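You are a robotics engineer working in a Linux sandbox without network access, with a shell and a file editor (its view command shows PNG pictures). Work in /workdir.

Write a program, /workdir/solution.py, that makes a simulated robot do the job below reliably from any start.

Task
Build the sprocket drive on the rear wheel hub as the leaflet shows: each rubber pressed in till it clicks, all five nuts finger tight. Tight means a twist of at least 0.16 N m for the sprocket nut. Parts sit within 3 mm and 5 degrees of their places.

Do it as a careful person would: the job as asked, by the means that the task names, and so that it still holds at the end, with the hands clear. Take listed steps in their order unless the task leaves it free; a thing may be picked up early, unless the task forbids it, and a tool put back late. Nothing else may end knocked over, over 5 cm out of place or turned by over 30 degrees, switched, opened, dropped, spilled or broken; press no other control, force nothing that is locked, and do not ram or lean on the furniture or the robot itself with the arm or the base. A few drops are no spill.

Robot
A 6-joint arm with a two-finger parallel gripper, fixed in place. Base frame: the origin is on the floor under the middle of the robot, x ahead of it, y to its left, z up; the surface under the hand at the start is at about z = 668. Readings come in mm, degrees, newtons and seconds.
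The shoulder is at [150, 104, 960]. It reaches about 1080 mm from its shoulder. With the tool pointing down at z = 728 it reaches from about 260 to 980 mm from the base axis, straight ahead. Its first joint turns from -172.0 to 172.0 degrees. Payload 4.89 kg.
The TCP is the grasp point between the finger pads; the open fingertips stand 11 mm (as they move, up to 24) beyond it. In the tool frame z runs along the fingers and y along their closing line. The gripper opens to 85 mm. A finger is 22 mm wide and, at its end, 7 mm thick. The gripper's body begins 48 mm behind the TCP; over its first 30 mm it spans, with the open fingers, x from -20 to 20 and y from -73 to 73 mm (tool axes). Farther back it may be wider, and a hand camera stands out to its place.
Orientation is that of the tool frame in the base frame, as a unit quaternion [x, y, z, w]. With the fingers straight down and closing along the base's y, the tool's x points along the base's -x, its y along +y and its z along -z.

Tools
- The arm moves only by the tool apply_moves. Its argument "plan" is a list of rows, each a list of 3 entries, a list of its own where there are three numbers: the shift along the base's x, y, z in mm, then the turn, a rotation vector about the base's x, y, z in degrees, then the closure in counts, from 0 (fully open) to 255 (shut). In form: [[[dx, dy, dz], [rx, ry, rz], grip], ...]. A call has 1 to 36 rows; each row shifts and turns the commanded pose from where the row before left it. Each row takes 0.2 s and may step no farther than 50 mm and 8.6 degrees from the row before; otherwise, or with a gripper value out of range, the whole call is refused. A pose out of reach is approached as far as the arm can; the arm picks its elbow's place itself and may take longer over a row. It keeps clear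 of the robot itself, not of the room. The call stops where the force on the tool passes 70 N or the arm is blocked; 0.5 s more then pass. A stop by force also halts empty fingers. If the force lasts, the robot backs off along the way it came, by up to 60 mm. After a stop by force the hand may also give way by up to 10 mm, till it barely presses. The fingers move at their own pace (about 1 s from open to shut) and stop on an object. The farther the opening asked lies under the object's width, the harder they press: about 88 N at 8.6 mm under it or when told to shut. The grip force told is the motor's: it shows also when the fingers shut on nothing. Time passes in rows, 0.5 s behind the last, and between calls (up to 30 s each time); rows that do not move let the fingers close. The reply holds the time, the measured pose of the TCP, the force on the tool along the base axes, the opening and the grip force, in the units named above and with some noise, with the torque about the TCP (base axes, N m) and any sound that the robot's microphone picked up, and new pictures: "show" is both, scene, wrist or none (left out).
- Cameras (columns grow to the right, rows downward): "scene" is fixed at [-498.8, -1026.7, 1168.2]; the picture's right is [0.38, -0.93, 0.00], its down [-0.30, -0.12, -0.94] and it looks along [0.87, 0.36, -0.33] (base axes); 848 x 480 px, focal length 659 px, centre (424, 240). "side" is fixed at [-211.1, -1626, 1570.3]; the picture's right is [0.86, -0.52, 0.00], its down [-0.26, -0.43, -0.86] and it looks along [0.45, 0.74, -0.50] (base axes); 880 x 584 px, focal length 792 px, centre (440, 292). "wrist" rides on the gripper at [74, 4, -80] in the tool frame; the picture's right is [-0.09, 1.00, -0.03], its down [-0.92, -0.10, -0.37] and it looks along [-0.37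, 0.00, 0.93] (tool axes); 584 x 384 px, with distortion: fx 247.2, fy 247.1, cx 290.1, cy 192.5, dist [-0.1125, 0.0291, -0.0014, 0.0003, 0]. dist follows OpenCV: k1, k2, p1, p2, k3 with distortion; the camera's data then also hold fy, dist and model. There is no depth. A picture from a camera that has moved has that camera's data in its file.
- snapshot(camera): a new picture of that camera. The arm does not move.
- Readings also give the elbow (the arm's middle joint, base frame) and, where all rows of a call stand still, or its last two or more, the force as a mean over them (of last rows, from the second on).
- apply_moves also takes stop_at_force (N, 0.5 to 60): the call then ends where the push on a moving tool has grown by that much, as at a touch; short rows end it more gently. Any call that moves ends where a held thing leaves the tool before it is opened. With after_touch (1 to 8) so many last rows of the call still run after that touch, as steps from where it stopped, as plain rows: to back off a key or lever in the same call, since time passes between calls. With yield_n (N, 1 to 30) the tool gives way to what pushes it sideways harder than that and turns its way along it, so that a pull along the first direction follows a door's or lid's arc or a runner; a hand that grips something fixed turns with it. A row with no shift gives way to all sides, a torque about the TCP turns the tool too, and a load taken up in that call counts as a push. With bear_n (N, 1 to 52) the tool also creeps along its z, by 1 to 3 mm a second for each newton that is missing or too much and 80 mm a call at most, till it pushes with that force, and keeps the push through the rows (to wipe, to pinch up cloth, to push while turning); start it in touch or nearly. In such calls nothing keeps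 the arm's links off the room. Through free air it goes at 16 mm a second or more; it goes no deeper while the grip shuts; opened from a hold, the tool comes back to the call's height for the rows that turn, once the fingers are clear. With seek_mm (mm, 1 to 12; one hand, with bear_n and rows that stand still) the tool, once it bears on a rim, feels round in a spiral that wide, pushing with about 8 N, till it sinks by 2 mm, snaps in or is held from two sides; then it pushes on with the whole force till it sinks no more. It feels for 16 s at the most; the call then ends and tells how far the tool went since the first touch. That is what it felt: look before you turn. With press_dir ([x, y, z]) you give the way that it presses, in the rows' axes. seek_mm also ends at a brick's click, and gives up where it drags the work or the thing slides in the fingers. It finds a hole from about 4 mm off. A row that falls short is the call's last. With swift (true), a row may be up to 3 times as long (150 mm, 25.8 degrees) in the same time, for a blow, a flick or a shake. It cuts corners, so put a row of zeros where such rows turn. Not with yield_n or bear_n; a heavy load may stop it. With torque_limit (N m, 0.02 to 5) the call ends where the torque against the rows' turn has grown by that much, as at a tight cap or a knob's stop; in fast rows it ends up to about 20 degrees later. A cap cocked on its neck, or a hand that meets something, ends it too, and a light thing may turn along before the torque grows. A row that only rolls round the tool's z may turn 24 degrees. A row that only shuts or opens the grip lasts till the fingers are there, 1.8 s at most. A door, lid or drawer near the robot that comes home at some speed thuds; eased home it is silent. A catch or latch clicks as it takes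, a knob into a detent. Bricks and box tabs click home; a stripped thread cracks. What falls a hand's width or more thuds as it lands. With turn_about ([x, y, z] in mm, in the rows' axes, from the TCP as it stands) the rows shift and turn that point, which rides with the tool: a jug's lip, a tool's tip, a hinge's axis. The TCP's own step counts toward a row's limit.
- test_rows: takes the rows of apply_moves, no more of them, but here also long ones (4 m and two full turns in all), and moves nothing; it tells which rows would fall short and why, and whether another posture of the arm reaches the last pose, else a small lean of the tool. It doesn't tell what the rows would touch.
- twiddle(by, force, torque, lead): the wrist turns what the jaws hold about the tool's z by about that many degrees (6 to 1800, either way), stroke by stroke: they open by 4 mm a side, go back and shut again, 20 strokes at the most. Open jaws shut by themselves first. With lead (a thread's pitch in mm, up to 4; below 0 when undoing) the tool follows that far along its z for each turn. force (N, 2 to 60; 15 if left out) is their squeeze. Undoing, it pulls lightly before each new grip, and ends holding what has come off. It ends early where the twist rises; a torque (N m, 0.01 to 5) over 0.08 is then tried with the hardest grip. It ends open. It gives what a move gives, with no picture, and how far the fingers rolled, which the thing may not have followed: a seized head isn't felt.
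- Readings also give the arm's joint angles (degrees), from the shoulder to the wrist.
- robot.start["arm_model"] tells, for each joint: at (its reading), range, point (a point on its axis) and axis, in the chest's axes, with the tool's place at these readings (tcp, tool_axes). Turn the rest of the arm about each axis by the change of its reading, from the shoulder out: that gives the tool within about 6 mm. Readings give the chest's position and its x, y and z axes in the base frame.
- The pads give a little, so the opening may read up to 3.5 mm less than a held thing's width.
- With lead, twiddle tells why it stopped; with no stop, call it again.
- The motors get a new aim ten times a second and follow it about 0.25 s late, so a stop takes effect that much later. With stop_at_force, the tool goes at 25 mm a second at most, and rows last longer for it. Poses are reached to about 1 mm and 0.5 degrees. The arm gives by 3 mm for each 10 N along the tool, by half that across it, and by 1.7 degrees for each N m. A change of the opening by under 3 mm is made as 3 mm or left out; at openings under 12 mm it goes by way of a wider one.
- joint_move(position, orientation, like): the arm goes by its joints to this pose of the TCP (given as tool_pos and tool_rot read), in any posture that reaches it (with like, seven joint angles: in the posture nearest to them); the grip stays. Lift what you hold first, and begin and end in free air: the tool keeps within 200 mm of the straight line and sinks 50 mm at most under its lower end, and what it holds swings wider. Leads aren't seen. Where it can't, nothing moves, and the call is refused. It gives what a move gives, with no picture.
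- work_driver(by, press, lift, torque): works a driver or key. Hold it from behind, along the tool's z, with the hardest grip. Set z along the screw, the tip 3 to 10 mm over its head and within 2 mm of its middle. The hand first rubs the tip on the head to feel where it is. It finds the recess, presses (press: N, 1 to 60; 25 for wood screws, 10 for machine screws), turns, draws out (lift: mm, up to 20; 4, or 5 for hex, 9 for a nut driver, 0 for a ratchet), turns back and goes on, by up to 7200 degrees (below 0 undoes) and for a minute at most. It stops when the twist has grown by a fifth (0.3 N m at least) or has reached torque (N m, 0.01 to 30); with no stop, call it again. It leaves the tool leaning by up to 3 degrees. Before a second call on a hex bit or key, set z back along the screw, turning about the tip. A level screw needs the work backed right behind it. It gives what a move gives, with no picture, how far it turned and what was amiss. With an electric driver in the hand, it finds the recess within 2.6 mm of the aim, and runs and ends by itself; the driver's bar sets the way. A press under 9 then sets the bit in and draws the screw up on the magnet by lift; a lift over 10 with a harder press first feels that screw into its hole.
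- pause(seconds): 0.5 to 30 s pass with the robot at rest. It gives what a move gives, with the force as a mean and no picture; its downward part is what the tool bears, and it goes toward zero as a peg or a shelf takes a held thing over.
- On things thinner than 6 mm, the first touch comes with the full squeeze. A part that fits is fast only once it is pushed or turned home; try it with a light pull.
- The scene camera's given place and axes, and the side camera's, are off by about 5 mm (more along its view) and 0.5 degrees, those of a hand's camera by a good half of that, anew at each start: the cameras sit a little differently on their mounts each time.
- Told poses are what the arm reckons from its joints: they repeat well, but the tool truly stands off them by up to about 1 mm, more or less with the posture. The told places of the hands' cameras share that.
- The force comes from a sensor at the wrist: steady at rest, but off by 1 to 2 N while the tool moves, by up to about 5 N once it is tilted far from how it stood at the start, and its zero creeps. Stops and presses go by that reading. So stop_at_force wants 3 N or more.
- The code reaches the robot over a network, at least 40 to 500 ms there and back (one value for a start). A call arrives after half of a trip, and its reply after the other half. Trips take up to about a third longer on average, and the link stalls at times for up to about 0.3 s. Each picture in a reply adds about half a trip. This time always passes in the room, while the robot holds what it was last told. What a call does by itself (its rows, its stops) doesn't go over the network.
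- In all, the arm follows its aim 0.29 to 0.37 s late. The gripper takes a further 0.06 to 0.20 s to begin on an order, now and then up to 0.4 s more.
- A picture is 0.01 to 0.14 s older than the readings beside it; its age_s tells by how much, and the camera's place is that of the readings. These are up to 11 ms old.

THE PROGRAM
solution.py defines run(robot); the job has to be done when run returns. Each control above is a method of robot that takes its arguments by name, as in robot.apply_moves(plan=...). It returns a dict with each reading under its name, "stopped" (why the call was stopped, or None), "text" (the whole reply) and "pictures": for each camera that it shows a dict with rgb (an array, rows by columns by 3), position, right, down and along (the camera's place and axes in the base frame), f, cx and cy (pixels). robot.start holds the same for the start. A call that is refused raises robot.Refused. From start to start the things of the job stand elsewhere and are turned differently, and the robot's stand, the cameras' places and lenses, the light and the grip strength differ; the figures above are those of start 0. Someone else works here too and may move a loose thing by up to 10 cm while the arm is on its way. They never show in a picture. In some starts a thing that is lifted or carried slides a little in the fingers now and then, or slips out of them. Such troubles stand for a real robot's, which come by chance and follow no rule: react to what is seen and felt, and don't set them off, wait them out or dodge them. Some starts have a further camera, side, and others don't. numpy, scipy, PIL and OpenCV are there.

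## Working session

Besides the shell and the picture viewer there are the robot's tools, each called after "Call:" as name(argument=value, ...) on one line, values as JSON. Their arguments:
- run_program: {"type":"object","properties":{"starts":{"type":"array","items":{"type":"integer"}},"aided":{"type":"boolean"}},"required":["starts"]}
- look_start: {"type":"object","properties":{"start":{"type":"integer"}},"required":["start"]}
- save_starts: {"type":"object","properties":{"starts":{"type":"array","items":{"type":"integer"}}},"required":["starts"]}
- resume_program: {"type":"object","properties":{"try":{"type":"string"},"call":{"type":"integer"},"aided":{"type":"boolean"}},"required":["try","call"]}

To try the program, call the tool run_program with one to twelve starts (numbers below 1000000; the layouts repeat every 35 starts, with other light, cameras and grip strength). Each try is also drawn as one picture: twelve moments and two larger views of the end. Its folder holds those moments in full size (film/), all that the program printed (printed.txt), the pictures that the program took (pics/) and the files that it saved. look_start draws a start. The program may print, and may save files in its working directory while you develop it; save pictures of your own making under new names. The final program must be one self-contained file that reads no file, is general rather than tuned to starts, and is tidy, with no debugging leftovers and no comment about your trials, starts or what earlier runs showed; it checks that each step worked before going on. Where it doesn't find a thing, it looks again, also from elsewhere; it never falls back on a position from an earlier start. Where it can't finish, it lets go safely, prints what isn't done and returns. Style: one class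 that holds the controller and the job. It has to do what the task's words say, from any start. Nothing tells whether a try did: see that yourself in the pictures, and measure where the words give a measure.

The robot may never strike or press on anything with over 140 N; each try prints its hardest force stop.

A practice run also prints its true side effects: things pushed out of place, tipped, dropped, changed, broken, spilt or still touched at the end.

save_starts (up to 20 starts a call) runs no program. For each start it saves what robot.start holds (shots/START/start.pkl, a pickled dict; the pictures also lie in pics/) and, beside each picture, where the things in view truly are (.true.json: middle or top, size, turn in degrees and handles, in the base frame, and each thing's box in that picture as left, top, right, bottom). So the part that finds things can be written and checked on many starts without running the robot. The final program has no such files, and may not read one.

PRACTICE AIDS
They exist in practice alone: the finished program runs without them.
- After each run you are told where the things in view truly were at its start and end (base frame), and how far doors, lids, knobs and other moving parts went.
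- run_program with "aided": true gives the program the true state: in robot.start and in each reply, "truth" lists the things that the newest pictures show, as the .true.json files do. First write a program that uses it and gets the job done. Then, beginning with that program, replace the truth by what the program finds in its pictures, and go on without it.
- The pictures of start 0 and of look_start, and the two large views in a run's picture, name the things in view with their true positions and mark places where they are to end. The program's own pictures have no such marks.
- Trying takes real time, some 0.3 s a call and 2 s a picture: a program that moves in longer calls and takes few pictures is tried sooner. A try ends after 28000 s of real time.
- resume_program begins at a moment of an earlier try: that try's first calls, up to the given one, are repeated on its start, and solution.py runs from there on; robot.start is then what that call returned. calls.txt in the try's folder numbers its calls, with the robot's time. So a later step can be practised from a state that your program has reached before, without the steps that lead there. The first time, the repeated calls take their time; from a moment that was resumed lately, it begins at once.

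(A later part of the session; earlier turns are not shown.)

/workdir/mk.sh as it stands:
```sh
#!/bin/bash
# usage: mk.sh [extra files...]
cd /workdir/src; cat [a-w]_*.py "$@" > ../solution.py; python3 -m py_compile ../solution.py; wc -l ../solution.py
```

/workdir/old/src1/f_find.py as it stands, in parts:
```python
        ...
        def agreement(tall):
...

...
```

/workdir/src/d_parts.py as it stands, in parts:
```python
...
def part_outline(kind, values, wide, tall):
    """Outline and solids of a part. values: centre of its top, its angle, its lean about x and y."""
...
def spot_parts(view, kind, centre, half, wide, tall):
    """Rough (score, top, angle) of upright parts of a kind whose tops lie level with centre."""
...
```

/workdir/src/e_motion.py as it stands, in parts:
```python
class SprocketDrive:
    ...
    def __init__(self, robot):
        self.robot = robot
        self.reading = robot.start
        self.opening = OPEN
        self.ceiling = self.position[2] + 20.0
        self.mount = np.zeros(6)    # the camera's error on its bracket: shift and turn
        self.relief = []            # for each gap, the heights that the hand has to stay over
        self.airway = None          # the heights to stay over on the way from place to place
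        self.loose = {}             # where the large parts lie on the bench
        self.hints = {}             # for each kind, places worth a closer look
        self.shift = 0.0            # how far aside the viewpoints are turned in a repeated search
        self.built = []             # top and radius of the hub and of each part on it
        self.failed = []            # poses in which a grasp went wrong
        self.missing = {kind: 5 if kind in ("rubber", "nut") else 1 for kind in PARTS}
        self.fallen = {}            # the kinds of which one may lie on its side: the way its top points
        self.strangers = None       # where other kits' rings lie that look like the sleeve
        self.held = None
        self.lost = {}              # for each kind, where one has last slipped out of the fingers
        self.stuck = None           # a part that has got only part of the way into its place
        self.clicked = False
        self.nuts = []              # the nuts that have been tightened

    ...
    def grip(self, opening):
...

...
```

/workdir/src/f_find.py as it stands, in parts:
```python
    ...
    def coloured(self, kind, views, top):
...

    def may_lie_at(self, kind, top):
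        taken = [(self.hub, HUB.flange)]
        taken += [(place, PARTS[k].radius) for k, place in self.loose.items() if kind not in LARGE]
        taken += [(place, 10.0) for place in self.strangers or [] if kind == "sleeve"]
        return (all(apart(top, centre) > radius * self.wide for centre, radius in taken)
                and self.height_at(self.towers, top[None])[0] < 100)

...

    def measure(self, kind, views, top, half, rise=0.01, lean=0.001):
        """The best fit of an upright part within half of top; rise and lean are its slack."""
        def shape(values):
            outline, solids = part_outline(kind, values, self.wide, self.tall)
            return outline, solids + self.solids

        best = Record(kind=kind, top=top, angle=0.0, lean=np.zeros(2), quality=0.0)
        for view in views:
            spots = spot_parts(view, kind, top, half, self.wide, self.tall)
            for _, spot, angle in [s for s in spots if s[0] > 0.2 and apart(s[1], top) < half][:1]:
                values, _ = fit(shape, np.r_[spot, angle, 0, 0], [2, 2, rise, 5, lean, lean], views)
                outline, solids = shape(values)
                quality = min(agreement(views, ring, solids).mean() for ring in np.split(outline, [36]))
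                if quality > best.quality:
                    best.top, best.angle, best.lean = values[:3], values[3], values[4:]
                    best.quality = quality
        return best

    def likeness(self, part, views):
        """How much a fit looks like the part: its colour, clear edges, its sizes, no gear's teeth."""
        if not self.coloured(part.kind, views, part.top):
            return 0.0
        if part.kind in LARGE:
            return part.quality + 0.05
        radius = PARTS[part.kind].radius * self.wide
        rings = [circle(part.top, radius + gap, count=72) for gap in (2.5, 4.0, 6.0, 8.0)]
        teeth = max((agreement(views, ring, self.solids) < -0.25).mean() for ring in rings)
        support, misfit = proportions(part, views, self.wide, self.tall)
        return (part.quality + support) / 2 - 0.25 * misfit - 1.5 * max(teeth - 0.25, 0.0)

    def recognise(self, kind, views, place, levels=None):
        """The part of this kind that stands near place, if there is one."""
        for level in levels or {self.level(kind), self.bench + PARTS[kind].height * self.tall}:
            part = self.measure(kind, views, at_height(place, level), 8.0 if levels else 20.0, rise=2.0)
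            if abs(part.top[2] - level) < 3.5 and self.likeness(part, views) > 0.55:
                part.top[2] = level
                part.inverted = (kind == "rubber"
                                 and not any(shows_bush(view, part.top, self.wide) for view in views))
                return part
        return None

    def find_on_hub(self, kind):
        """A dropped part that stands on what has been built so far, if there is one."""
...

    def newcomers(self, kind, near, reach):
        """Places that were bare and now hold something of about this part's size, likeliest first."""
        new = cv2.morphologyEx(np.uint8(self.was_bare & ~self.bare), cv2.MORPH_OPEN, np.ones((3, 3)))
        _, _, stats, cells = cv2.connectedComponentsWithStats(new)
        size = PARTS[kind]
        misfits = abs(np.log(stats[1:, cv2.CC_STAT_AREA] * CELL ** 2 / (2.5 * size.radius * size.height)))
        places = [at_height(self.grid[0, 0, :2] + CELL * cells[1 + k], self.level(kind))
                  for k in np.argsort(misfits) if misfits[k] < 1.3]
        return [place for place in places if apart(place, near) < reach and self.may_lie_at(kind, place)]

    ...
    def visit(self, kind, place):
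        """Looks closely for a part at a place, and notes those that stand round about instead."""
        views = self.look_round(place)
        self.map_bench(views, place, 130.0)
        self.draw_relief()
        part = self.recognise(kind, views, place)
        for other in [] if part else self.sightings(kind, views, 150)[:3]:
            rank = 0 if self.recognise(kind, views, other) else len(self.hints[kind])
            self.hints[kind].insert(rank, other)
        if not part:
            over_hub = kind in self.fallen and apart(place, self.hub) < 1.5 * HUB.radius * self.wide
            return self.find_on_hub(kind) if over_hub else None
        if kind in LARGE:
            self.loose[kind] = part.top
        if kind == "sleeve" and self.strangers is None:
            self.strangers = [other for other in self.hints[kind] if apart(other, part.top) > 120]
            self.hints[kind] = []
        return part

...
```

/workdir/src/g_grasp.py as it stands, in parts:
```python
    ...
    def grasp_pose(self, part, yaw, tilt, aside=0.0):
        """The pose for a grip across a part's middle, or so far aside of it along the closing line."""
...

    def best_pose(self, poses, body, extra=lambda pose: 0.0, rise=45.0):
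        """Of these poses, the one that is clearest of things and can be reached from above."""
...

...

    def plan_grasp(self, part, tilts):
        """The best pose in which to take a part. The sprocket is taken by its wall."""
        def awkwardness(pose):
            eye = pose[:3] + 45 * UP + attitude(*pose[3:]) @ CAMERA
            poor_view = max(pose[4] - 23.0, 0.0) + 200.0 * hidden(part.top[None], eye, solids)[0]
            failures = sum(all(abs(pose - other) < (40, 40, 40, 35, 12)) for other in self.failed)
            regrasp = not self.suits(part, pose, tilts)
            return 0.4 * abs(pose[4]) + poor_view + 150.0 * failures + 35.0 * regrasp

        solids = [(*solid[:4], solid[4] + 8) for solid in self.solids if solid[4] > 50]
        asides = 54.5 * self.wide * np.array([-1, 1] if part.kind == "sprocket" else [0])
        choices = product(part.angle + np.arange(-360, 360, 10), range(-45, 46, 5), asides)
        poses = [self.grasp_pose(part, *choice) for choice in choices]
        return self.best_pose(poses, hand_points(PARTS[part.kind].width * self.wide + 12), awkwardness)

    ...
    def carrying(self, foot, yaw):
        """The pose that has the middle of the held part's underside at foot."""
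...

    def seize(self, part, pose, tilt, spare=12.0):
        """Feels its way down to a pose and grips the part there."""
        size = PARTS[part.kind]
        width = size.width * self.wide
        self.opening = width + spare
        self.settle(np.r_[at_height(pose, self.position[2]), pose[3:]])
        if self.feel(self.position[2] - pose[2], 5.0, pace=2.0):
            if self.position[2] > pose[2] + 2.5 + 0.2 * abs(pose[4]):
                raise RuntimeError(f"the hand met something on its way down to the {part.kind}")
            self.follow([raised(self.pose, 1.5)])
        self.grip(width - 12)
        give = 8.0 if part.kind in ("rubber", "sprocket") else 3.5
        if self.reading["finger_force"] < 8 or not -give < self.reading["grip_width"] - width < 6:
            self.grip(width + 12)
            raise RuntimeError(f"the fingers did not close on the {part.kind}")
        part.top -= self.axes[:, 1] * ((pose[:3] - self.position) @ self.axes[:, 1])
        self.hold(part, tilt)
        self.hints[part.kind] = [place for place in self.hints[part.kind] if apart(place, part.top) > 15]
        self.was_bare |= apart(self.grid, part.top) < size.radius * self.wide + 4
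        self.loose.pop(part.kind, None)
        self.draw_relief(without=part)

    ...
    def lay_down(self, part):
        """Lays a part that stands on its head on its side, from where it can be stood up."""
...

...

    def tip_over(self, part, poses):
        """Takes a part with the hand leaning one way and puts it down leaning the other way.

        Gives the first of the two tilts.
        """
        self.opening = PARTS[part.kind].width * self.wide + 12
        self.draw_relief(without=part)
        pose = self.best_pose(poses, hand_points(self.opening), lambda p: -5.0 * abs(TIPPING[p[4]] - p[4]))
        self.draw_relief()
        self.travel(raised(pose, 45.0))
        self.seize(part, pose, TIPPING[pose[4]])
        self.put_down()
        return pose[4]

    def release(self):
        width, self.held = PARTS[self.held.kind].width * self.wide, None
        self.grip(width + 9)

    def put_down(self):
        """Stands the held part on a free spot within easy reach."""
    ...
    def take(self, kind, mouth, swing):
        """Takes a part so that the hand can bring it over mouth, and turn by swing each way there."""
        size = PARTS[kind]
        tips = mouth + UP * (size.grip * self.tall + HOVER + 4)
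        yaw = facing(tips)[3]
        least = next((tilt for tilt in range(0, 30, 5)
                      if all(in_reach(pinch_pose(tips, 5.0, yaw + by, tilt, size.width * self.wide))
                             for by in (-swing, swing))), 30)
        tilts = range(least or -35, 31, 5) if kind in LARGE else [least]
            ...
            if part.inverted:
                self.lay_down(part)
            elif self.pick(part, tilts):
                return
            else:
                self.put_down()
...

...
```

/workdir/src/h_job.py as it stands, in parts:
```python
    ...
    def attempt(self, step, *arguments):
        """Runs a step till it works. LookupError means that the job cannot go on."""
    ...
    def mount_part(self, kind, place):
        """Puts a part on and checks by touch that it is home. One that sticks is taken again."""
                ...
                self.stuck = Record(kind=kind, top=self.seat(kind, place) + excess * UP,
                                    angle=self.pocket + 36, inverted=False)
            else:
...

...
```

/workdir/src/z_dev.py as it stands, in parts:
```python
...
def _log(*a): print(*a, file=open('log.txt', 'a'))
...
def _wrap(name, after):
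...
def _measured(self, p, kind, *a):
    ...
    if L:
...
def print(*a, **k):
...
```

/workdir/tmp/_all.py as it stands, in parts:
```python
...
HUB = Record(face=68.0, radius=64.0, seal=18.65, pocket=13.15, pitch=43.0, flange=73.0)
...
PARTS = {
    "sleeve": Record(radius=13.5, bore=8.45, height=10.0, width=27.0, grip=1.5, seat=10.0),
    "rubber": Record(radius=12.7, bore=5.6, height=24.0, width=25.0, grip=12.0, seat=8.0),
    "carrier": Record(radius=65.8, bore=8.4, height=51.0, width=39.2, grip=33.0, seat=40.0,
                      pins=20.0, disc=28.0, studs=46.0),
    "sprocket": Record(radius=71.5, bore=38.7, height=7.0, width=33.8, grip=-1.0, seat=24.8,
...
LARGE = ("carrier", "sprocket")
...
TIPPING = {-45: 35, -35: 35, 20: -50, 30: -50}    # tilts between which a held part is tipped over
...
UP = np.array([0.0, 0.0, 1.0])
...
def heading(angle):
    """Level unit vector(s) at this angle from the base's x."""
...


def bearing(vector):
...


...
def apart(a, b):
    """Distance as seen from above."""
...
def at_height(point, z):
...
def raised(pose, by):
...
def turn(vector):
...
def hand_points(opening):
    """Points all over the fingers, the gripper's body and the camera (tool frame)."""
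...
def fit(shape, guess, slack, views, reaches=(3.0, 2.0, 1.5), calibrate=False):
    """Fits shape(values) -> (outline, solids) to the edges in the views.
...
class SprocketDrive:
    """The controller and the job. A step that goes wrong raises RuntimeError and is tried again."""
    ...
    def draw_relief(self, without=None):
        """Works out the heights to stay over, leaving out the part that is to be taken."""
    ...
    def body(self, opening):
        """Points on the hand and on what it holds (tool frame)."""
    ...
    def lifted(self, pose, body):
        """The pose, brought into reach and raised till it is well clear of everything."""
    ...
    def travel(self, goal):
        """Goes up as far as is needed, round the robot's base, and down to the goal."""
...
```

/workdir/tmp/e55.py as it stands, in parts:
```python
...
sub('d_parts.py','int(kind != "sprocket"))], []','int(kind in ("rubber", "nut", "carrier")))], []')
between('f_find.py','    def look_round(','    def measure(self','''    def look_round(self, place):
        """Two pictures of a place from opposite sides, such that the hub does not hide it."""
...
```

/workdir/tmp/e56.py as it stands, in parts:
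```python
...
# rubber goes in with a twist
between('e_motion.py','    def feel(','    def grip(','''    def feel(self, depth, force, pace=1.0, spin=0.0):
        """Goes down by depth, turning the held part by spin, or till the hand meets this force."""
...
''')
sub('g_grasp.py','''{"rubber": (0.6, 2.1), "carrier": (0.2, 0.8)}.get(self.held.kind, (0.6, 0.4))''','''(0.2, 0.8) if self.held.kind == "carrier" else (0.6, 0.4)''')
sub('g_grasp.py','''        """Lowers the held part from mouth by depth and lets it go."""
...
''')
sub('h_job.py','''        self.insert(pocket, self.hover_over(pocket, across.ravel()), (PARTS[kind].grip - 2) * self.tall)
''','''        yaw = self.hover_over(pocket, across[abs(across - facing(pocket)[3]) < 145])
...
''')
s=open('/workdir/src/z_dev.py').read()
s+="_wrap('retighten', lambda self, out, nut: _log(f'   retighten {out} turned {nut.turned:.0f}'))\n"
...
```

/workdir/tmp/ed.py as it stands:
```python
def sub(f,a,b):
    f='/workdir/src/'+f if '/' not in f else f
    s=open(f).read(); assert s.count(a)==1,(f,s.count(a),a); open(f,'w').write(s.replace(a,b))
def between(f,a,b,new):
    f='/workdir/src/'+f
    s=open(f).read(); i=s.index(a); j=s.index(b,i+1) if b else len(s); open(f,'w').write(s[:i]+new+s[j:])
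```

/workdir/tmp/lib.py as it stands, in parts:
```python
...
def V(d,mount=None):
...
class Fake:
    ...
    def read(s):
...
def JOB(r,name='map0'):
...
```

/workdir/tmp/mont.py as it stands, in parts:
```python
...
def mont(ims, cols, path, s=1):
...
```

```bash
cd /workdir/tmp && cat > e57.py <<'E'
from ed import *
# strangers for every kind
sub('e_motion.py','''        self.strangers = None       # where other kits' rings lie that look like the sleeve''','''        self.strangers = {}         # for each kind, where other kits' parts lie that look like it''')
sub('f_find.py','''        taken += [(place, 10.0) for place in self.strangers or [] if kind == "sleeve"]
''','''        taken += [(place, 10.0) for place in self.strangers.get(kind, [])]
''')
sub('f_find.py','''        if kind == "sleeve" and self.strangers is None:
            self.strangers = [other''','''        if kind == "sleeve" and kind not in self.strangers:
            self.strangers[kind] = [other''')
sub('f_find.py','''        if not self.coloured(part.kind, views, part.top):
            return 0.0
''','''        foreign = any(apart(part.top, place) < 5 for place in self.strangers.get(part.kind, []))
        if foreign or not self.coloured(part.kind, views, part.top):
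            return 0.0
''')
sub('f_find.py','''        """The part of this kind that stands near place, if there is one."""
''','''        """The part of this kind that stands near place, if there is one."""
        enough = 0.65 if kind == "nut" else 0.55
''')
sub('f_find.py','''self.likeness(part, views) > 0.55:
                part.top[2] = level''','''self.likeness(part, views) > enough:
                part.top[2] = level''')
sub('g_grasp.py','''        give = 8.0 if part.kind in ("rubber", "sprocket") else 3.5
        if self.reading["finger_force"] < 8 or not -give < self.reading["grip_width"] - width < 6:
            self.grip(width + 12)
''','''        excess, give = self.reading["grip_width"] - width, 8.0 if part.kind in ("rubber", "sprocket") else 3.5
        if self.reading["finger_force"] < 8 or not -give < excess < 6:
            if excess >= 6 and part.kind not in LARGE:
                self.strangers.setdefault(part.kind, []).append(part.top)
            self.grip(width + 12)
''')
# leaning large parts
between('f_find.py','    def measure(self','    def likeness(','''    def refine(self, kind, views, guess, rise, lean):
        """Fits a part's outline from a guess at its values; rise and lean are their slack."""
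        def shape(values):
            outline, solids = part_outline(kind, values, self.wide, self.tall)
            return outline, solids + self.solids

        values, _ = fit(shape, guess, [2, 2, rise, 5, lean, lean], views)
        outline, solids = shape(values)
        quality = min(agreement(views, ring, solids).mean() for ring in np.split(outline, [36]))
        return Record(kind=kind, top=values[:3], angle=values[3], lean=values[4:], quality=quality)

    def measure(self, kind, views, top, half, rise=0.01, lean=0.001):
        """The best fit of a more or less upright part within half of top."""
        fits = [Record(kind=kind, top=top, angle=0.0, lean=np.zeros(2), quality=0.0)]
        for view in views:
            spots = spot_parts(view, kind, top, half, self.wide, self.tall)
            for _, spot, angle in [s for s in spots if s[0] > 0.2 and apart(s[1], top) < half][:1]:
                fits.append(self.refine(kind, views, np.r_[spot, angle, 0, 0], rise, lean))
        return max(fits, key=lambda part: part.quality)

''')
sub('f_find.py','''    def newcomers(''','''    def find_leaning(self, kind, views, place):
        """A dropped large part that rests on something near this place, if there is one."""
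        leans = [np.zeros(3), *(10 * heading(np.arange(0, 360, 60))), *(20 * heading(np.arange(0, 360, 30)))]
        levels = np.arange(self.bench, self.axle[2], 8.0) + PARTS[kind].height * self.tall
        spots = [spot_leaning(view, kind, at_height(place, level), lean, self.wide, self.tall)
                 for view, level, lean in product(views, levels, leans)]
        fits = [self.refine(kind, views, guess, 4.0, 5.0)
                for _, guess in sorted(spots, key=lambda spot: spot[0])[-6:]]
        part = max(fits, key=lambda part: part.quality)
        return part if self.likeness(part, views) > 0.55 else None

    def newcomers(''')
s=open('/workdir/src/d_parts.py').read().rstrip('\n')+'''


def spot_leaning(view, kind, centre, lean, wide, tall):
    """The score and the rough values of a large part near centre that leans by this rotation."""
    back = turn(-lean)
    view = Record(**vars(view))
    view.position, view.axes = centre + back @ (view.position - centre), view.axes @ back.T
    score, top, angle = spot_parts(view, kind, centre, 40.0, wide, tall)[0]
    return score, np.r_[centre + (top - centre) @ back, angle, lean[:2]]


'''
open('/workdir/src/d_parts.py','w').write(s)
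E
python3 e57.py; cat > t65.py <<'E'
from lib import *
r='027_start198'; mp=sorted(glob.glob(f'/workdir/runs/{r}/map*.z'))[0].split('/')[-1][:-2]; J=JOB(r,mp)
fs=sorted(glob.glob(f'/workdir/runs/{r}/v*.pkl'))[75:]; ds=[d for d in map(D,fs) if 'look_round' in d['by']]
for a,b in zip(ds[::2],ds[1::2]):
    J.built=a['state']['built']; J.bench=a['state']['bench']; P=np.array(a['tool_pos']); t=time.time()
    p=J.find_leaning('sprocket',[V(a),V(b)],P); print((P-[473,-607,0])[:2],p and (p.top,p.lean,round(p.quality,2)),round(time.time()-t,1))
E
python3 t65.py
```

```text
[ 90.2 136.1] None 17.5
[-1.6 -2.9] (array([ 472.66, -606.93,  673.33]), array([-1.34, -6.11]), np.float64(0.92)) 18.6
[138.1 217.8] None 19.4
[ -89.2 -242.9] None 19.7
[ 87.8 158.5] None 13.8
[-2.1 -2.2] (array([ 472.96, -606.87,  672.54]), array([ 0.87, -4.48]), np.float64(0.85)) 19.3
[138.  217.4] None 18.9
[ 87.9 158.2] None 13.4
```

```bash
cd /workdir/tmp && cat > e58.py <<'E'
from ed import *
sub('f_find.py','''        part = max(fits, key=lambda part: part.quality)
        return part if''','''        best = max(fits, key=lambda part: part.quality)
        part = self.refine(kind, views, np.r_[best.top, best.angle, best.lean], 4.0, 5.0)
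        return part if''')
sub('f_find.py','''        if not part:
            over_hub = kind in self.fallen and apart(place, self.hub) < 1.5 * HUB.radius * self.wide
            return self.find_on_hub(kind) if over_hub else None
''','''        if not part:
            return self.find_dropped(kind, views, place) if kind in self.fallen else None
''')
sub('f_find.py','''    def newcomers(''','''    def find_dropped(self, kind, views, place):
        """A part near this place that has landed on the hub, or on something else."""
        over_hub = apart(place, self.hub) < 1.5 * HUB.radius * self.wide
        part = self.find_leaning(kind, views, place) if kind in LARGE else None
        return part or (self.find_on_hub(kind) if over_hub else None)

    def newcomers(''')
sub('f_find.py','''        return Record(kind=kind, top=values[:3], angle=values[3], lean=values[4:], quality=quality)
''','''        return Record(kind=kind, top=values[:3], angle=values[3], lean=values[4:], quality=quality,
                      inverted=False)
''')
between('g_grasp.py','    def tip_over(','    def release(','''    def set_level(self, part):
        """Takes a leaning large part across the line that it leans about, and puts it down level."""
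        lean, half, poses = at_height(part.lean, 0.0), UP * PARTS[part.kind].height * self.tall / 2, []
        yaws = bearing(lean) + np.arange(-450, 451, 180)
        for yaw, tilt, aside in product(yaws, range(-30, 31, 10), self.asides(part)):
            lever = turn(lean) @ (self.grasp_pose(part, yaw, tilt, aside)[:3] - part.top)
            poses.append(np.r_[part.top + lever, yaw, tilt - lean @ heading(yaw + 90)])
        part.top += half - turn(lean) @ half
        self.tip_over(part, poses, lambda pose: pose[4] + lean @ heading(pose[3] + 90))

    def tip_over(self, part, poses, upright=lambda pose: TIPPING[pose[4]]):
        """Takes a part in one of these poses, and puts it down with the hand's tilt at upright(pose).

        Gives the first of the two tilts.
        """
        def awkwardness(pose):
            return 150.0 * self.failures(pose) + 0.4 * abs(upright(pose)) - 5.0 * abs(upright(pose) - pose[4])

        self.opening = PARTS[part.kind].width * self.wide + 12
        self.draw_relief(without=part)
        pose = self.best_pose(poses, hand_points(self.opening), awkwardness)
        self.draw_relief()
        self.failed.append(pose)
        self.travel(raised(pose, 45.0))
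        self.seize(part, pose, upright(pose))
        self.failed.pop()
        self.put_down()
        return pose[4]

''')
sub('g_grasp.py','''    def plan_grasp(self, part, tilts):
        """The best pose in which to take a part. The sprocket is taken by its wall."""
''','''    def failures(self, pose):
        """How often a grasp in much this pose has gone wrong."""
        return sum(all(abs(pose - other) < (40, 40, 40, 35, 12)) for other in self.failed)

    def asides(self, part):
        """How far from its middle a part can be gripped. The sprocket is taken by its wall."""
        return 54.5 * self.wide * np.array([-1, 1] if part.kind == "sprocket" else [0])

    def plan_grasp(self, part, tilts):
        """The best pose in which to take an upright part."""
''')
sub('g_grasp.py','''            failures = sum(all(abs(pose - other) < (40, 40, 40, 35, 12)) for other in self.failed)
''','')
sub('g_grasp.py','150.0 * failures + 35.0','150.0 * self.failures(pose) + 35.0')
sub('g_grasp.py','''        asides = 54.5 * self.wide * np.array([-1, 1] if part.kind == "sprocket" else [0])
''','')
sub('g_grasp.py','range(-45, 46, 5), asides)','range(-45, 46, 5), self.asides(part))')
sub('g_grasp.py','''                self.lay_down(part)
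''','''                self.lay_down(part)
            elif np.hypot(*part.lean) > 2:
                self.set_level(part)
''')
sub('h_job.py','angle=self.pocket + 36, inverted=False)','angle=self.pocket + 36, lean=np.zeros(2), inverted=False)')
s=open('/workdir/src/z_dev.py').read()
s+="_wrap('find_leaning', lambda self, out, kind, *a: _measured(self, out, kind) if out else _log('   none leaning'))\n"
open('/workdir/src/z_dev.py','w').write(s)
E
python3 e58.py; cd ..
cat > src/y_exp.py <<'E'


# practice drill: lets the large parts go at awkward places on purpose; no rubbers, no nuts
_hover = SprocketDrive.hover_over
def _hover2(self, mouth, yaws):
    done = vars(self).setdefault('_fell', []); kind = self.held.kind; n = done.count(kind); done.append(kind)
    rng = vars(self).setdefault('_rng', np.random.default_rng(int(self.robot.start['tool_pos'][2] * 10)))
    if kind in LARGE and n < 2:
        top = self.position + self.axes @ self.held.top
        share = rng.uniform(0.1, 0.45) if n == 0 else rng.uniform(0.3, 0.95)
        foot = top + share * (mouth - top)
        pose = self.lifted(self.carrying(at_height(foot, self.bench + 30), self.pose[3]), self.body(self.opening))
        self.travel(pose)
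        print('DRILL drop', kind, n, round(apart(foot, self.hub))); self.grip(self.reading['grip_width'] + 6)
    return _hover(self, mouth, yaws)
SprocketDrive.hover_over = _hover2
def _build(self):
    self.attempt(self.measure_workplace)
    for kind in ('sleeve', 'carrier', 'sprocket'): self.mount_part(kind, self.hub)
SprocketDrive.build = _build
E
./mk.sh y_exp.py z_dev.py; python3 -c "import solution"
```

```text
1691 ../solution.py
```

Call:
run_program(starts=[198,175,176,177,178,179,180,182], aided=true)

```text
start 198: the program ran to its end; ended at 673 s after 234 calls; force stops 0; side effects: none; picture: runs/028_start198/film.png
truly, at the start (base frame, mm): distance sleeve middle [506.0, -236.0, 665.0], turned 53.0 degrees; sprocket carrier middle [623.0, -334.0, 683.0], turned 6.0 degrees; rear sprocket middle [573.0, -634.0, 676.0], turned -104.0 degrees; wheel spacer middle [463.0, -293.0, 667.0], turned -33.0 degrees; cush rubber middle [604.0, -242.0, 671.0], turned -120.0 degrees; cush rubber middle [427.0, -528.0, 671.0], turned 154.0 degrees; cush rubber middle [262.0, -242.0, 671.0], turned 20.0 degrees; cush rubber middle [641.0, -121.0, 671.0], turned 172.0 degrees; cush rubber middle [309.0, -475.0, 671.0], turned 77.0 degrees; sprocket nut middle [358.0, -558.0, 666.0], turned 163.0 degrees; sprocket nut middle [308.0, -594.0, 666.0], turned -177.0 degrees; sprocket nut middle [477.0, -517.0, 666.0], turned 21.0 degrees; sprocket nut middle [458.0, -623.0, 666.0], turned 146.0 degrees; sprocket nut middle [653.0, -445.0, 666.0], turned -45.0 degrees; knurled cover nut middle [742.0, -6.0, 770.0], turned 86.0 degrees; cylinder head leaflet middle [521.0, 173.0, 775.0], turned 82.0 degrees
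truly, at the end (base frame, mm): distance sleeve middle [561.0, -448.0, 725.0], turned 50.0 degrees; sprocket carrier middle [560.0, -448.0, 734.0], turned 50.0 degrees; rear sprocket middle [560.0, -448.0, 740.0], turned -166.0 degrees; wheel spacer middle [463.0, -293.0, 667.0], turned -33.0 degrees; cush rubber middle [603.0, -240.0, 671.0], turned -120.0 degrees; cush rubber middle [427.0, -528.0, 671.0], turned 154.0 degrees; cush rubber middle [262.0, -242.0, 671.0], turned 20.0 degrees; cush rubber middle [641.0, -121.0, 671.0], turned 172.0 degrees; cush rubber middle [309.0, -475.0, 671.0], turned 77.0 degrees; sprocket nut middle [358.0, -558.0, 666.0], turned 163.0 degrees; sprocket nut middle [308.0, -594.0, 666.0], turned -177.0 degrees; sprocket nut middle [477.0, -517.0, 666.0], turned 21.0 degrees; sprocket nut middle [458.0, -623.0, 666.0], turned 146.0 degrees; sprocket nut middle [653.0, -445.0, 666.0], turned -45.0 degrees; hub leaflet middle [805.0, -421.0, 775.0], turned -96.0 degrees; sprocket rest middle [642.0, -717.0, 667.0], turned -71.0 degrees
DRILL drop carrier 0 72
Trying again: the carrier slipped out of the fingers.
DRILL drop carrier 1 67
Trying again: the carrier slipped out of the fingers.
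DRILL drop sprocket 0 145
Trying again: the sprocket slipped out of the fingers.
DRILL drop sprocket 1 20
Trying again: the sprocket slipped out of the fingers.
Not home: 5 x rubber, 5 x nut, 1 x spacer

start 175: the program ran to its end; ended at 756 s after 234 calls; force stops 0; side effects: none; picture: runs/028_start175/film.png
truly, at the start (base frame, mm): distance sleeve middle [207.0, -698.0, 673.0], turned -126.0 degrees; sprocket carrier middle [669.0, -439.0, 693.0], turned -74.0 degrees; rear sprocket middle [567.0, -895.0, 686.0], turned -111.0 degrees; wheel spacer middle [259.0, -903.0, 675.0], turned 136.0 degrees; cush rubber middle [381.0, -404.0, 680.0], turned 138.0 degrees; cush rubber middle [384.0, -623.0, 680.0], turned 77.0 degrees; cush rubber middle [424.0, -565.0, 680.0], turned -52.0 degrees; cush rubber middle [576.0, -526.0, 680.0], turned -135.0 degrees; cush rubber middle [285.0, -766.0, 680.0], turned -174.0 degrees; sprocket nut middle [381.0, -733.0, 674.0], turned 155.0 degrees; sprocket nut middle [245.0, -637.0, 674.0], turned -159.0 degrees; sprocket nut middle [363.0, -945.0, 674.0], turned 41.0 degrees; sprocket nut middle [315.0, -439.0, 674.0], turned 140.0 degrees; sprocket nut middle [303.0, -612.0, 674.0], turned -50.0 degrees
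truly, at the end (base frame, mm): distance sleeve middle [524.0, -703.0, 739.0], turned -123.0 degrees; sprocket carrier middle [458.0, -637.0, 715.0], turned -68.0 degrees; rear sprocket middle [567.0, -895.0, 686.0], turned -111.0 degrees; wheel spacer middle [259.0, -903.0, 675.0], turned 136.0 degrees; cush rubber middle [381.0, -404.0, 680.0], turned 138.0 degrees; cush rubber middle [384.0, -623.0, 680.0], turned 77.0 degrees; cush rubber middle [424.0, -565.0, 680.0], turned -52.0 degrees; cush rubber middle [575.0, -526.0, 680.0], turned -134.0 degrees; cush rubber middle [285.0, -766.0, 680.0], turned -174.0 degrees; sprocket nut middle [381.0, -733.0, 674.0], turned 155.0 degrees; sprocket nut middle [245.0, -637.0, 674.0], turned -159.0 degrees; sprocket nut middle [363.0, -945.0, 674.0], turned 41.0 degrees; sprocket nut middle [315.0, -439.0, 674.0], turned 140.0 degrees; sprocket nut middle [303.0, -612.0, 674.0], turned -50.0 degrees; sprocket rest middle [571.0, -895.0, 675.0], turned -121.0 degrees; hub leaflet middle [767.0, -837.0, 790.0], turned -100.0 degrees
DRILL drop carrier 0 176
Trying again: the carrier slipped out of the fingers.
DRILL drop carrier 1 13
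Trying again: the carrier slipped out of the fingers.
Stopped: no carrier was found.
Not home: 5 x rubber, 1 x carrier, 1 x sprocket, 5 x nut, 1 x spacer

start 176: the program ran to its end; ended at 725 s after 281 calls; force stops 0; side effects: none; picture: runs/028_start176/film.png
truly, at the start (base frame, mm): distance sleeve middle [632.0, 461.0, 743.0], turned -175.0 degrees; sprocket carrier middle [269.0, 774.0, 764.0], turned -37.0 degrees; rear sprocket middle [743.0, 698.0, 756.0], turned 11.0 degrees; wheel spacer middle [763.0, 491.0, 745.0], turned -47.0 degrees; cush rubber middle [359.0, 719.0, 750.0], turned 126.0 degrees; cush rubber middle [557.0, 596.0, 750.0], turned -72.0 degrees; cush rubber middle [640.0, 571.0, 750.0], turned -61.0 degrees; cush rubber middle [576.0, 523.0, 750.0], turned -120.0 degrees; cush rubber middle [281.0, 549.0, 750.0], turned -162.0 degrees; sprocket nut middle [567.0, 785.0, 743.0], turned 93.0 degrees; sprocket nut middle [408.0, 629.0, 743.0], turned 125.0 degrees; sprocket nut middle [441.0, 542.0, 743.0], turned -71.0 degrees; sprocket nut middle [377.0, 608.0, 743.0], turned 95.0 degrees; sprocket nut middle [539.0, 531.0, 743.0], turned 130.0 degrees; cylinder head leaflet middle [-111.0, 645.0, 858.0], turned 124.0 degrees; knurled cover nut middle [78.0, 873.0, 848.0], turned 177.0 degrees
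truly, at the end (base frame, mm): distance sleeve middle [548.0, 699.0, 813.0], turned -173.0 degrees; sprocket carrier middle [548.0, 700.0, 823.0], turned -144.0 degrees; rear sprocket middle [548.0, 700.0, 830.0], turned 1.0 degrees; wheel spacer middle [763.0, 491.0, 745.0], turned -47.0 degrees; cush rubber middle [359.0, 719.0, 750.0], turned 127.0 degrees; cush rubber middle [557.0, 596.0, 750.0], turned -72.0 degrees; cush rubber middle [640.0, 571.0, 750.0], turned -61.0 degrees; cush rubber middle [584.0, 483.0, 750.0], turned -134.0 degrees; cush rubber middle [281.0, 549.0, 750.0], turned -162.0 degrees; sprocket nut middle [567.0, 785.0, 743.0], turned 93.0 degrees; sprocket nut middle [408.0, 629.0, 743.0], turned 125.0 degrees; sprocket nut middle [441.0, 542.0, 743.0], turned -71.0 degrees; sprocket nut middle [377.0, 608.0, 743.0], turned 95.0 degrees; sprocket nut middle [528.0, 485.0, 743.0], turned 137.0 degrees; sprocket rest middle [782.0, 678.0, 745.0], turned 19.0 degrees; fourth output gear middle [831.0, 602.0, 743.0], turned 14.0 degrees
DRILL drop carrier 0 246
Trying again: the carrier slipped out of the fingers.
DRILL drop carrier 1 89
Trying again: the carrier slipped out of the fingers.
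DRILL drop sprocket 0 128
Trying again: the sprocket slipped out of the fingers.
DRILL drop sprocket 1 98
Trying again: the sprocket slipped out of the fingers.
Not home: 5 x rubber, 5 x nut, 1 x spacer

start 177: the program ran to its end; ended at 1472 s after 657 calls; force stops 0; side effects: none; picture: runs/028_start177/film.png
truly, at the start (base frame, mm): distance sleeve middle [435.0, -769.0, 777.0], turned -57.0 degrees; sprocket carrier middle [614.0, -397.0, 798.0], turned -92.0 degrees; rear sprocket middle [603.0, -821.0, 789.0], turned -149.0 degrees; wheel spacer middle [370.0, -652.0, 779.0], turned -83.0 degrees; cush rubber middle [310.0, -571.0, 785.0], turned -60.0 degrees; cush rubber middle [398.0, -380.0, 785.0], turned 44.0 degrees; cush rubber middle [673.0, -523.0, 785.0], turned -115.0 degrees; cush rubber middle [403.0, -612.0, 785.0], turned 125.0 degrees; cush rubber middle [513.0, -323.0, 785.0], turned -151.0 degrees; sprocket nut middle [507.0, -492.0, 778.0], turned -111.0 degrees; sprocket nut middle [295.0, -717.0, 778.0], turned -159.0 degrees; sprocket nut middle [620.0, -707.0, 778.0], turned -109.0 degrees; sprocket nut middle [309.0, -677.0, 778.0], turned -102.0 degrees; sprocket nut middle [378.0, -839.0, 778.0], turned 76.0 degrees
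truly, at the end (base frame, mm): distance sleeve middle [553.0, -596.0, 847.0], turned -59.0 degrees; sprocket carrier middle [553.0, -596.0, 856.0], turned -107.0 degrees; rear sprocket middle [558.0, -587.0, 881.0], turned -170.0 degrees; wheel spacer middle [350.0, -670.0, 779.0], turned -87.0 degrees; cush rubber middle [310.0, -571.0, 785.0], turned -60.0 degrees; cush rubber middle [398.0, -380.0, 785.0], turned 44.0 degrees; cush rubber middle [673.0, -523.0, 785.0], turned -115.0 degrees; cush rubber middle [314.0, -629.0, 785.0], turned 163.0 degrees; cush rubber middle [513.0, -323.0, 785.0], turned -151.0 degrees; sprocket nut middle [507.0, -492.0, 778.0], turned -111.0 degrees; sprocket nut middle [295.0, -717.0, 778.0], turned -159.0 degrees; sprocket nut middle [500.0, -743.0, 778.0], turned -142.0 degrees; sprocket nut middle [309.0, -677.0, 778.0], turned -102.0 degrees; sprocket nut middle [378.0, -839.0, 778.0], turned 76.0 degrees; hub leaflet middle [804.0, -608.0, 900.0], turned -98.0 degrees; sprocket rest middle [582.0, -817.0, 779.0], turned -85.0 degrees
DRILL drop carrier 0 180
Trying again: the carrier slipped out of the fingers.
DRILL drop carrier 1 116
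Trying again: the carrier slipped out of the fingers.
DRILL drop sprocket 0 148
Trying again: the sprocket slipped out of the fingers.
DRILL drop sprocket 1 42
Trying again: the sprocket slipped out of the fingers.
Trying again: the sprocket slipped out of the fingers.
Trying again: the sprocket would not go into its place.
Trying again: the sprocket would not go into its place.
Feeling for the sprocket in its place: the sprocket slipped out of the fingers.
The sprocket is too high in its place.
Feeling for the sprocket in its place: the hand met something on its way down to the sprocket.
The sprocket is too high in its place.
Feeling for the sprocket in its place: the hand met something on its way down to the sprocket.
The sprocket is too high in its place.
Feeling for the sprocket in its place: the hand met something on its way down to the sprocket.
The sprocket is too high in its place.
Feeling for the sprocket in its place: the hand met something on its way down to the sprocket.
The sprocket is too high in its place.
Feeling for the sprocket in its place: the hand met something on its way down to the sprocket.
The sprocket is too high in its place.
Stopped: the sprocket would not stay in its place.
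Not home: 5 x rubber, 1 x sprocket, 5 x nut, 1 x spacer

start 178: the program ran to its end; ended at 626 s after 234 calls; force stops 0; side effects: none; picture: runs/028_start178/film.png
truly, at the start (base frame, mm): distance sleeve middle [518.0, -111.0, 813.0], turned 57.0 degrees; sprocket carrier middle [756.0, 283.0, 836.0], turned 144.0 degrees; rear sprocket middle [798.0, -201.0, 827.0], turned -116.0 degrees; wheel spacer middle [504.0, -55.0, 815.0], turned 177.0 degrees; cush rubber middle [575.0, 15.0, 821.0], turned 56.0 degrees; cush rubber middle [515.0, 158.0, 821.0], turned 171.0 degrees; cush rubber middle [616.0, 452.0, 821.0], turned 16.0 degrees; cush rubber middle [615.0, 275.0, 821.0], turned 93.0 degrees; cush rubber middle [389.0, 102.0, 821.0], turned -6.0 degrees; sprocket nut middle [501.0, 88.0, 814.0], turned -44.0 degrees; sprocket nut middle [591.0, -168.0, 814.0], turned -137.0 degrees; sprocket nut middle [542.0, -210.0, 814.0], turned -171.0 degrees; sprocket nut middle [830.0, -36.0, 814.0], turned -56.0 degrees; sprocket nut middle [580.0, 131.0, 814.0], turned 43.0 degrees
truly, at the end (base frame, mm): distance sleeve middle [713.0, 9.0, 888.0], turned 54.0 degrees; sprocket carrier middle [713.0, 9.0, 899.0], turned -157.0 degrees; rear sprocket middle [713.0, 9.0, 906.0], turned -157.0 degrees; wheel spacer middle [504.0, -55.0, 815.0], turned 177.0 degrees; cush rubber middle [575.0, 15.0, 821.0], turned 56.0 degrees; cush rubber middle [515.0, 158.0, 821.0], turned 171.0 degrees; cush rubber middle [616.0, 452.0, 821.0], turned 16.0 degrees; cush rubber middle [615.0, 275.0, 821.0], turned 93.0 degrees; cush rubber middle [389.0, 102.0, 821.0], turned -6.0 degrees; sprocket nut middle [501.0, 88.0, 814.0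], turned -44.0 degrees; sprocket nut middle [659.0, -178.0, 814.0], turned -140.0 degrees; sprocket nut middle [542.0, -210.0, 814.0], turned -171.0 degrees; sprocket nut middle [830.0, -36.0, 814.0], turned -56.0 degrees; sprocket nut middle [580.0, 131.0, 814.0], turned 43.0 degrees; hub leaflet middle [991.0, -87.0, 957.0], turned -87.0 degrees; sprocket rest middle [797.0, -233.0, 815.0], turned -80.0 degrees
Trying again: the fingers did not close on the sleeve.
DRILL drop carrier 0 187
Trying again: the carrier slipped out of the fingers.
DRILL drop carrier 1 106
Trying again: the carrier slipped out of the fingers.
DRILL drop sprocket 0 181
Trying again: the sprocket slipped out of the fingers.
DRILL drop sprocket 1 272
Trying again: the sprocket slipped out of the fingers.
Not home: 5 x rubber, 5 x nut, 1 x spacer

start 179: the program ran to its end; ended at 690 s after 228 calls; force stops 0; side effects: none; picture: runs/028_start179/film.png
truly, at the start (base frame, mm): distance sleeve middle [595.0, -607.0, 685.0], turned -89.0 degrees; sprocket carrier middle [685.0, -194.0, 703.0], turned 127.0 degrees; rear sprocket middle [714.0, -563.0, 695.0], turned -113.0 degrees; wheel spacer middle [582.0, -474.0, 687.0], turned 130.0 degrees; cush rubber middle [477.0, -357.0, 691.0], turned 102.0 degrees; cush rubber middle [605.0, -85.0, 691.0], turned -47.0 degrees; cush rubber middle [466.0, -411.0, 691.0], turned 67.0 degrees; cush rubber middle [529.0, -450.0, 691.0], turned -30.0 degrees; cush rubber middle [348.0, -205.0, 691.0], turned 59.0 degrees; sprocket nut middle [772.0, -306.0, 685.0], turned 53.0 degrees; sprocket nut middle [510.0, -613.0, 685.0], turned -45.0 degrees; sprocket nut middle [577.0, -311.0, 685.0], turned -70.0 degrees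; sprocket nut middle [483.0, -589.0, 685.0], turned 135.0 degrees; sprocket nut middle [783.0, -409.0, 685.0], turned -45.0 degrees
truly, at the end (base frame, mm): distance sleeve middle [661.0, -398.0, 743.0], turned -88.0 degrees; sprocket carrier middle [734.0, -180.0, 703.0], turned -146.0 degrees; rear sprocket middle [714.0, -563.0, 695.0], turned -113.0 degrees; wheel spacer middle [582.0, -474.0, 687.0], turned 130.0 degrees; cush rubber middle [477.0, -357.0, 691.0], turned 102.0 degrees; cush rubber middle [605.0, -85.0, 691.0], turned -47.0 degrees; cush rubber middle [466.0, -411.0, 691.0], turned 67.0 degrees; cush rubber middle [529.0, -450.0, 691.0], turned -30.0 degrees; cush rubber middle [348.0, -205.0, 691.0], turned 59.0 degrees; sprocket nut middle [772.0, -306.0, 685.0], turned 53.0 degrees; sprocket nut middle [510.0, -613.0, 685.0], turned -45.0 degrees; sprocket nut middle [577.0, -311.0, 685.0], turned -70.0 degrees; sprocket nut middle [483.0, -589.0, 685.0], turned 135.0 degrees; sprocket nut middle [783.0, -409.0, 685.0], turned -45.0 degrees; sprocket rest middle [710.0, -566.0, 687.0], turned -88.0 degrees; hub leaflet middle [935.0, -490.0, 798.0], turned -86.0 degrees
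Trying again: the sleeve is no longer where it was.
DRILL drop carrier 0 135
Trying again: the carrier slipped out of the fingers.
DRILL drop carrier 1 31
Trying again: the carrier slipped out of the fingers.
Stopped: no carrier was found.
Not home: 5 x rubber, 1 x carrier, 1 x sprocket, 5 x nut, 1 x spacer

start 180: the program ran to its end; ended at 717 s after 213 calls; force stops 0; side effects: none; picture: runs/028_start180/film.png
truly, at the start (base frame, mm): distance sleeve middle [483.0, -474.0, 784.0], turned -130.0 degrees; sprocket carrier middle [693.0, -134.0, 805.0], turned 61.0 degrees; rear sprocket middle [650.0, -516.0, 798.0], turned 131.0 degrees; wheel spacer middle [574.0, -159.0, 786.0], turned 56.0 degrees; cush rubber middle [715.0, 27.0, 791.0], turned 78.0 degrees; cush rubber middle [635.0, 94.0, 791.0], turned 95.0 degrees; cush rubber middle [471.0, -148.0, 791.0], turned 118.0 degrees; cush rubber middle [442.0, -87.0, 791.0], turned -120.0 degrees; cush rubber middle [530.0, -449.0, 791.0], turned 125.0 degrees; sprocket nut middle [791.0, -305.0, 785.0], turned -59.0 degrees; sprocket nut middle [431.0, -372.0, 785.0], turned 127.0 degrees; sprocket nut middle [497.0, -546.0, 785.0], turned 141.0 degrees; sprocket nut middle [473.0, -321.0, 785.0], turned 75.0 degrees; sprocket nut middle [322.0, -386.0, 785.0], turned -97.0 degrees
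truly, at the end (base frame, mm): distance sleeve middle [659.0, -304.0, 852.0], turned -132.0 degrees; sprocket carrier middle [669.0, -30.0, 805.0], turned -16.0 degrees; rear sprocket middle [650.0, -516.0, 798.0], turned 131.0 degrees; wheel spacer middle [574.0, -159.0, 786.0], turned 56.0 degrees; cush rubber middle [721.0, 39.0, 791.0], turned 73.0 degrees; cush rubber middle [635.0, 94.0, 791.0], turned 95.0 degrees; cush rubber middle [471.0, -148.0, 791.0], turned 118.0 degrees; cush rubber middle [442.0, -87.0, 791.0], turned -120.0 degrees; cush rubber middle [530.0, -449.0, 791.0], turned 125.0 degrees; sprocket nut middle [791.0, -305.0, 785.0], turned -59.0 degrees; sprocket nut middle [431.0, -372.0, 785.0], turned 127.0 degrees; sprocket nut middle [497.0, -546.0, 785.0], turned 141.0 degrees; sprocket nut middle [473.0, -321.0, 785.0], turned 75.0 degrees; sprocket nut middle [322.0, -386.0, 785.0], turned -97.0 degrees; hub leaflet middle [952.0, -321.0, 919.0], turned -99.0 degrees; sprocket rest middle [660.0, -524.0, 787.0], turned -113.0 degrees
DRILL drop carrier 0 117
Trying again: the carrier slipped out of the fingers.
DRILL drop carrier 1 40
Trying again: the carrier slipped out of the fingers.
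Stopped: no carrier was found.
Not home: 5 x rubber, 1 x carrier, 1 x sprocket, 5 x nut, 1 x spacer

start 182: the program ran to its end; ended at 736 s after 223 calls; force stops 0; side effects: none; picture: runs/028_start182/film.png
truly, at the start (base frame, mm): distance sleeve middle [583.0, -706.0, 722.0], turned -56.0 degrees; sprocket carrier middle [700.0, -219.0, 744.0], turned 177.0 degrees; rear sprocket middle [866.0, -574.0, 735.0], turned 17.0 degrees; wheel spacer middle [570.0, -318.0, 724.0], turned -27.0 degrees; cush rubber middle [448.0, -230.0, 730.0], turned -105.0 degrees; cush rubber middle [598.0, -373.0, 730.0], turned 70.0 degrees; cush rubber middle [839.0, -350.0, 730.0], turned -55.0 degrees; cush rubber middle [573.0, -105.0, 730.0], turned -4.0 degrees; cush rubber middle [632.0, -558.0, 730.0], turned -84.0 degrees; sprocket nut middle [522.0, -380.0, 722.0], turned -62.0 degrees; sprocket nut middle [596.0, -435.0, 722.0], turned -176.0 degrees; sprocket nut middle [558.0, -29.0, 722.0], turned 28.0 degrees; sprocket nut middle [471.0, -440.0, 722.0], turned 60.0 degrees; sprocket nut middle [868.0, -384.0, 722.0], turned 82.0 degrees
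truly, at the end (base frame, mm): distance sleeve middle [736.0, -413.0, 797.0], turned -54.0 degrees; sprocket carrier middle [709.0, -102.0, 744.0], turned -118.0 degrees; rear sprocket middle [866.0, -574.0, 735.0], turned 17.0 degrees; wheel spacer middle [570.0, -318.0, 724.0], turned -27.0 degrees; cush rubber middle [448.0, -230.0, 730.0], turned -105.0 degrees; cush rubber middle [598.0, -373.0, 730.0], turned 70.0 degrees; cush rubber middle [839.0, -350.0, 730.0], turned -55.0 degrees; cush rubber middle [573.0, -105.0, 730.0], turned -4.0 degrees; cush rubber middle [632.0, -558.0, 730.0], turned -84.0 degrees; sprocket nut middle [522.0, -380.0, 722.0], turned -62.0 degrees; sprocket nut middle [596.0, -435.0, 722.0], turned -176.0 degrees; sprocket nut middle [558.0, -29.0, 722.0], turned 28.0 degrees; sprocket nut middle [471.0, -440.0, 722.0], turned 60.0 degrees; sprocket nut middle [868.0, -384.0, 722.0], turned 82.0 degrees; hub leaflet middle [993.0, -284.0, 849.0], turned -75.0 degrees; sprocket rest middle [846.0, -581.0, 724.0], turned -103.0 degrees
DRILL drop carrier 0 137
Trying again: the carrier slipped out of the fingers.
DRILL drop carrier 1 52
Trying again: the carrier slipped out of the fingers.
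Stopped: no carrier was found.
Not home: 5 x rubber, 1 x carrier, 1 x sprocket, 5 x nut, 1 x spacer
```

```bash
cd /workdir; for s in 175 179 180 182; do grep "measure carrier" runs/028_start$s/log.txt | tail -1 | grep -o "yaw.*"; done; grep -h -A0 "set_level\|lean\[" runs/028_start*/log.txt | grep -v "lean\[ *-\?0\. *-\?0\.\]" | grep measure | awk '{print $2,$3,$0}' | cut -c1-10,40-170 | head -40; cd tmp; python3 - <<'E'
from lib import *
ims=[]
for s in (175,179,180,182,177):
    f=sorted(glob.glob(f'/workdir/runs/028_start{s}/film.png'))[0]; im=cv2.imread(f)[600:,:,::-1]; ims+= [im[:,:640]] if s!=177 else [im[:,:640],im[:,640:]]
mont(ims,2,'m.png',1.0)
E
```

```text
yaw-68.0 tilt40
yaw-146.0 tilt180
yaw-16.0 tilt179
yaw-118.0 tilt180
carrier q0d[  0.15   0.39 102.5 ] a51.7 lean[-0.32 -0.47] err[0.32 0.38 0.9 ] yaw-147.0 tilt0
sprocket q5 d[182.46  -1.09 -54.01] a57.0 lean[ 3.88 -7.5 ] err[-0.37 -0.1   0.2 ] yaw3.0 tilt8
sprocket q7 d[  12.32 -140.07  -47.04] a34.6 lean[13.8   1.28] err[ 0.49 -1.08  0.17] yaw-19.0 tilt14
sprocket q6 d[-1.82  0.17 54.77] a52.4 lean[-0.2  -0.37] err[0.35 0.17 0.97] yaw-2.0 tilt0
carrier q0d[ 32.76 129.55  -4.04] a26.2 lean[-35.01  -4.86] err[-2.02 14.37 -3.52] yaw-103.0 tilt35
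carrier q0d[  1.    -0.31 100.27] a29.2 lean[0.04 0.39] err[ 0.22 -0.48  0.8 ] yaw-97.0 tilt0
sprocket q8 d[  52.75 -160.53  -52.4 ] a56.7 lean[-8.    3.58] err[-0.03  0.29  0.45] yaw-142.0 tilt8
sprocket q3 d[-141.55    0.58  -37.3 ] a61.2 lean[  1.56 -19.99] err[-1.33 -0.59  0.55] yaw-135.0 tilt20
t706 put_wput_down>travel>follow 239 t706 put_wheel>take>set_level>tip_over>put_down>travel>follow d[-142.02  -55.52   63.39] j-82.3 F[0.3, 1
sprocket q2 d[-0.43 -0.05 52.53] a29.1 lean[ 0.23 -0.66] err[-0.21 -0.23  0.38] yaw-169.0 tilt1
sprocket q1 d[-0.91 -0.09 53.68] a29.2 lean[-0.51 -0.15] err[ 0.31 -0.26  1.53] yaw-169.0 tilt0
sprocket q2 d[ 0.69 -0.76 53.01] a29.8 lean[0.29 0.62] err[-0.1  -0.93  0.86] yaw-168.0 tilt1
carrier q0d[-25.29 166.9  -19.17] a54.7 lean[-0.07 -0.18] err[-0.58  0.31 -0.13] yaw145.0 tilt0
carrier q0d[-61.16 186.54 -18.95] a37.4 lean[ 0.41 -0.26] err[ 0.54 -0.05  0.1 ] yaw-160.0 tilt0
carrier q0d[ -0.34  -0.33 108.28] a41.4 lean[ 0.18 -0.78] err[-0.63  0.08  1.33] yaw-156.0 tilt0
sprocket q8 d[  70.31 -146.43  -55.75] a11.3 lean[-10.26  -1.59] err[0.02 0.98 0.57] yaw-115.0 tilt10
sprocket q6 d[ 0.43 -0.24 57.26] a41.8 lean[-0.23  0.17] err[0.14 0.17 0.57] yaw-156.0 tilt0
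carrier q0d[ 45.59 154.51 -14.15] a39.6 lean[ 0.1  -0.02] err[-0.5  -0.28 -0.11] yaw130.0 tilt0
carrier q0d[ 26.31 166.63 -16.47] a37.5 lean[0.01 0.31] err[-0.83 -0.59  0.81] yaw55.0 tilt0
carrier q0d[-20.98 177.03 -18.64] a54.5 lean[0.12 0.16] err[0.49 0.04 1.41] yaw144.0 tilt0
carrier q0d[ 99.44 122.11 -13.99] a52.6 lean[ 0.24 -0.32] err[-0.13 -1.08  1.01] yaw71.0 tilt0
carrier q0d[ 1.05  0.88 89.71] a33.7 lean[-0.75  0.69] err[ 0.48 -0.31  0.7 ] yaw52.0 tilt1
sprocket q1 d[ -30.54 -147.49  -53.9 ] a6.0 lean[0.09 0.11] err[-0.11 -0.68 -0.35] yaw168.0 tilt0
sprocket q1 d[-10.2  -25.2   32.86] a0.3 lean[15.41 -8.83] err[-0.77 -1.39  0.4 ] yaw162.0 tilt18
sprocket q7 d[-0.18 -0.63 48.27] a32.0 lean[0.08 0.68] err[ 0.25  0.18 -0.18] yaw-166.0 tilt0
```

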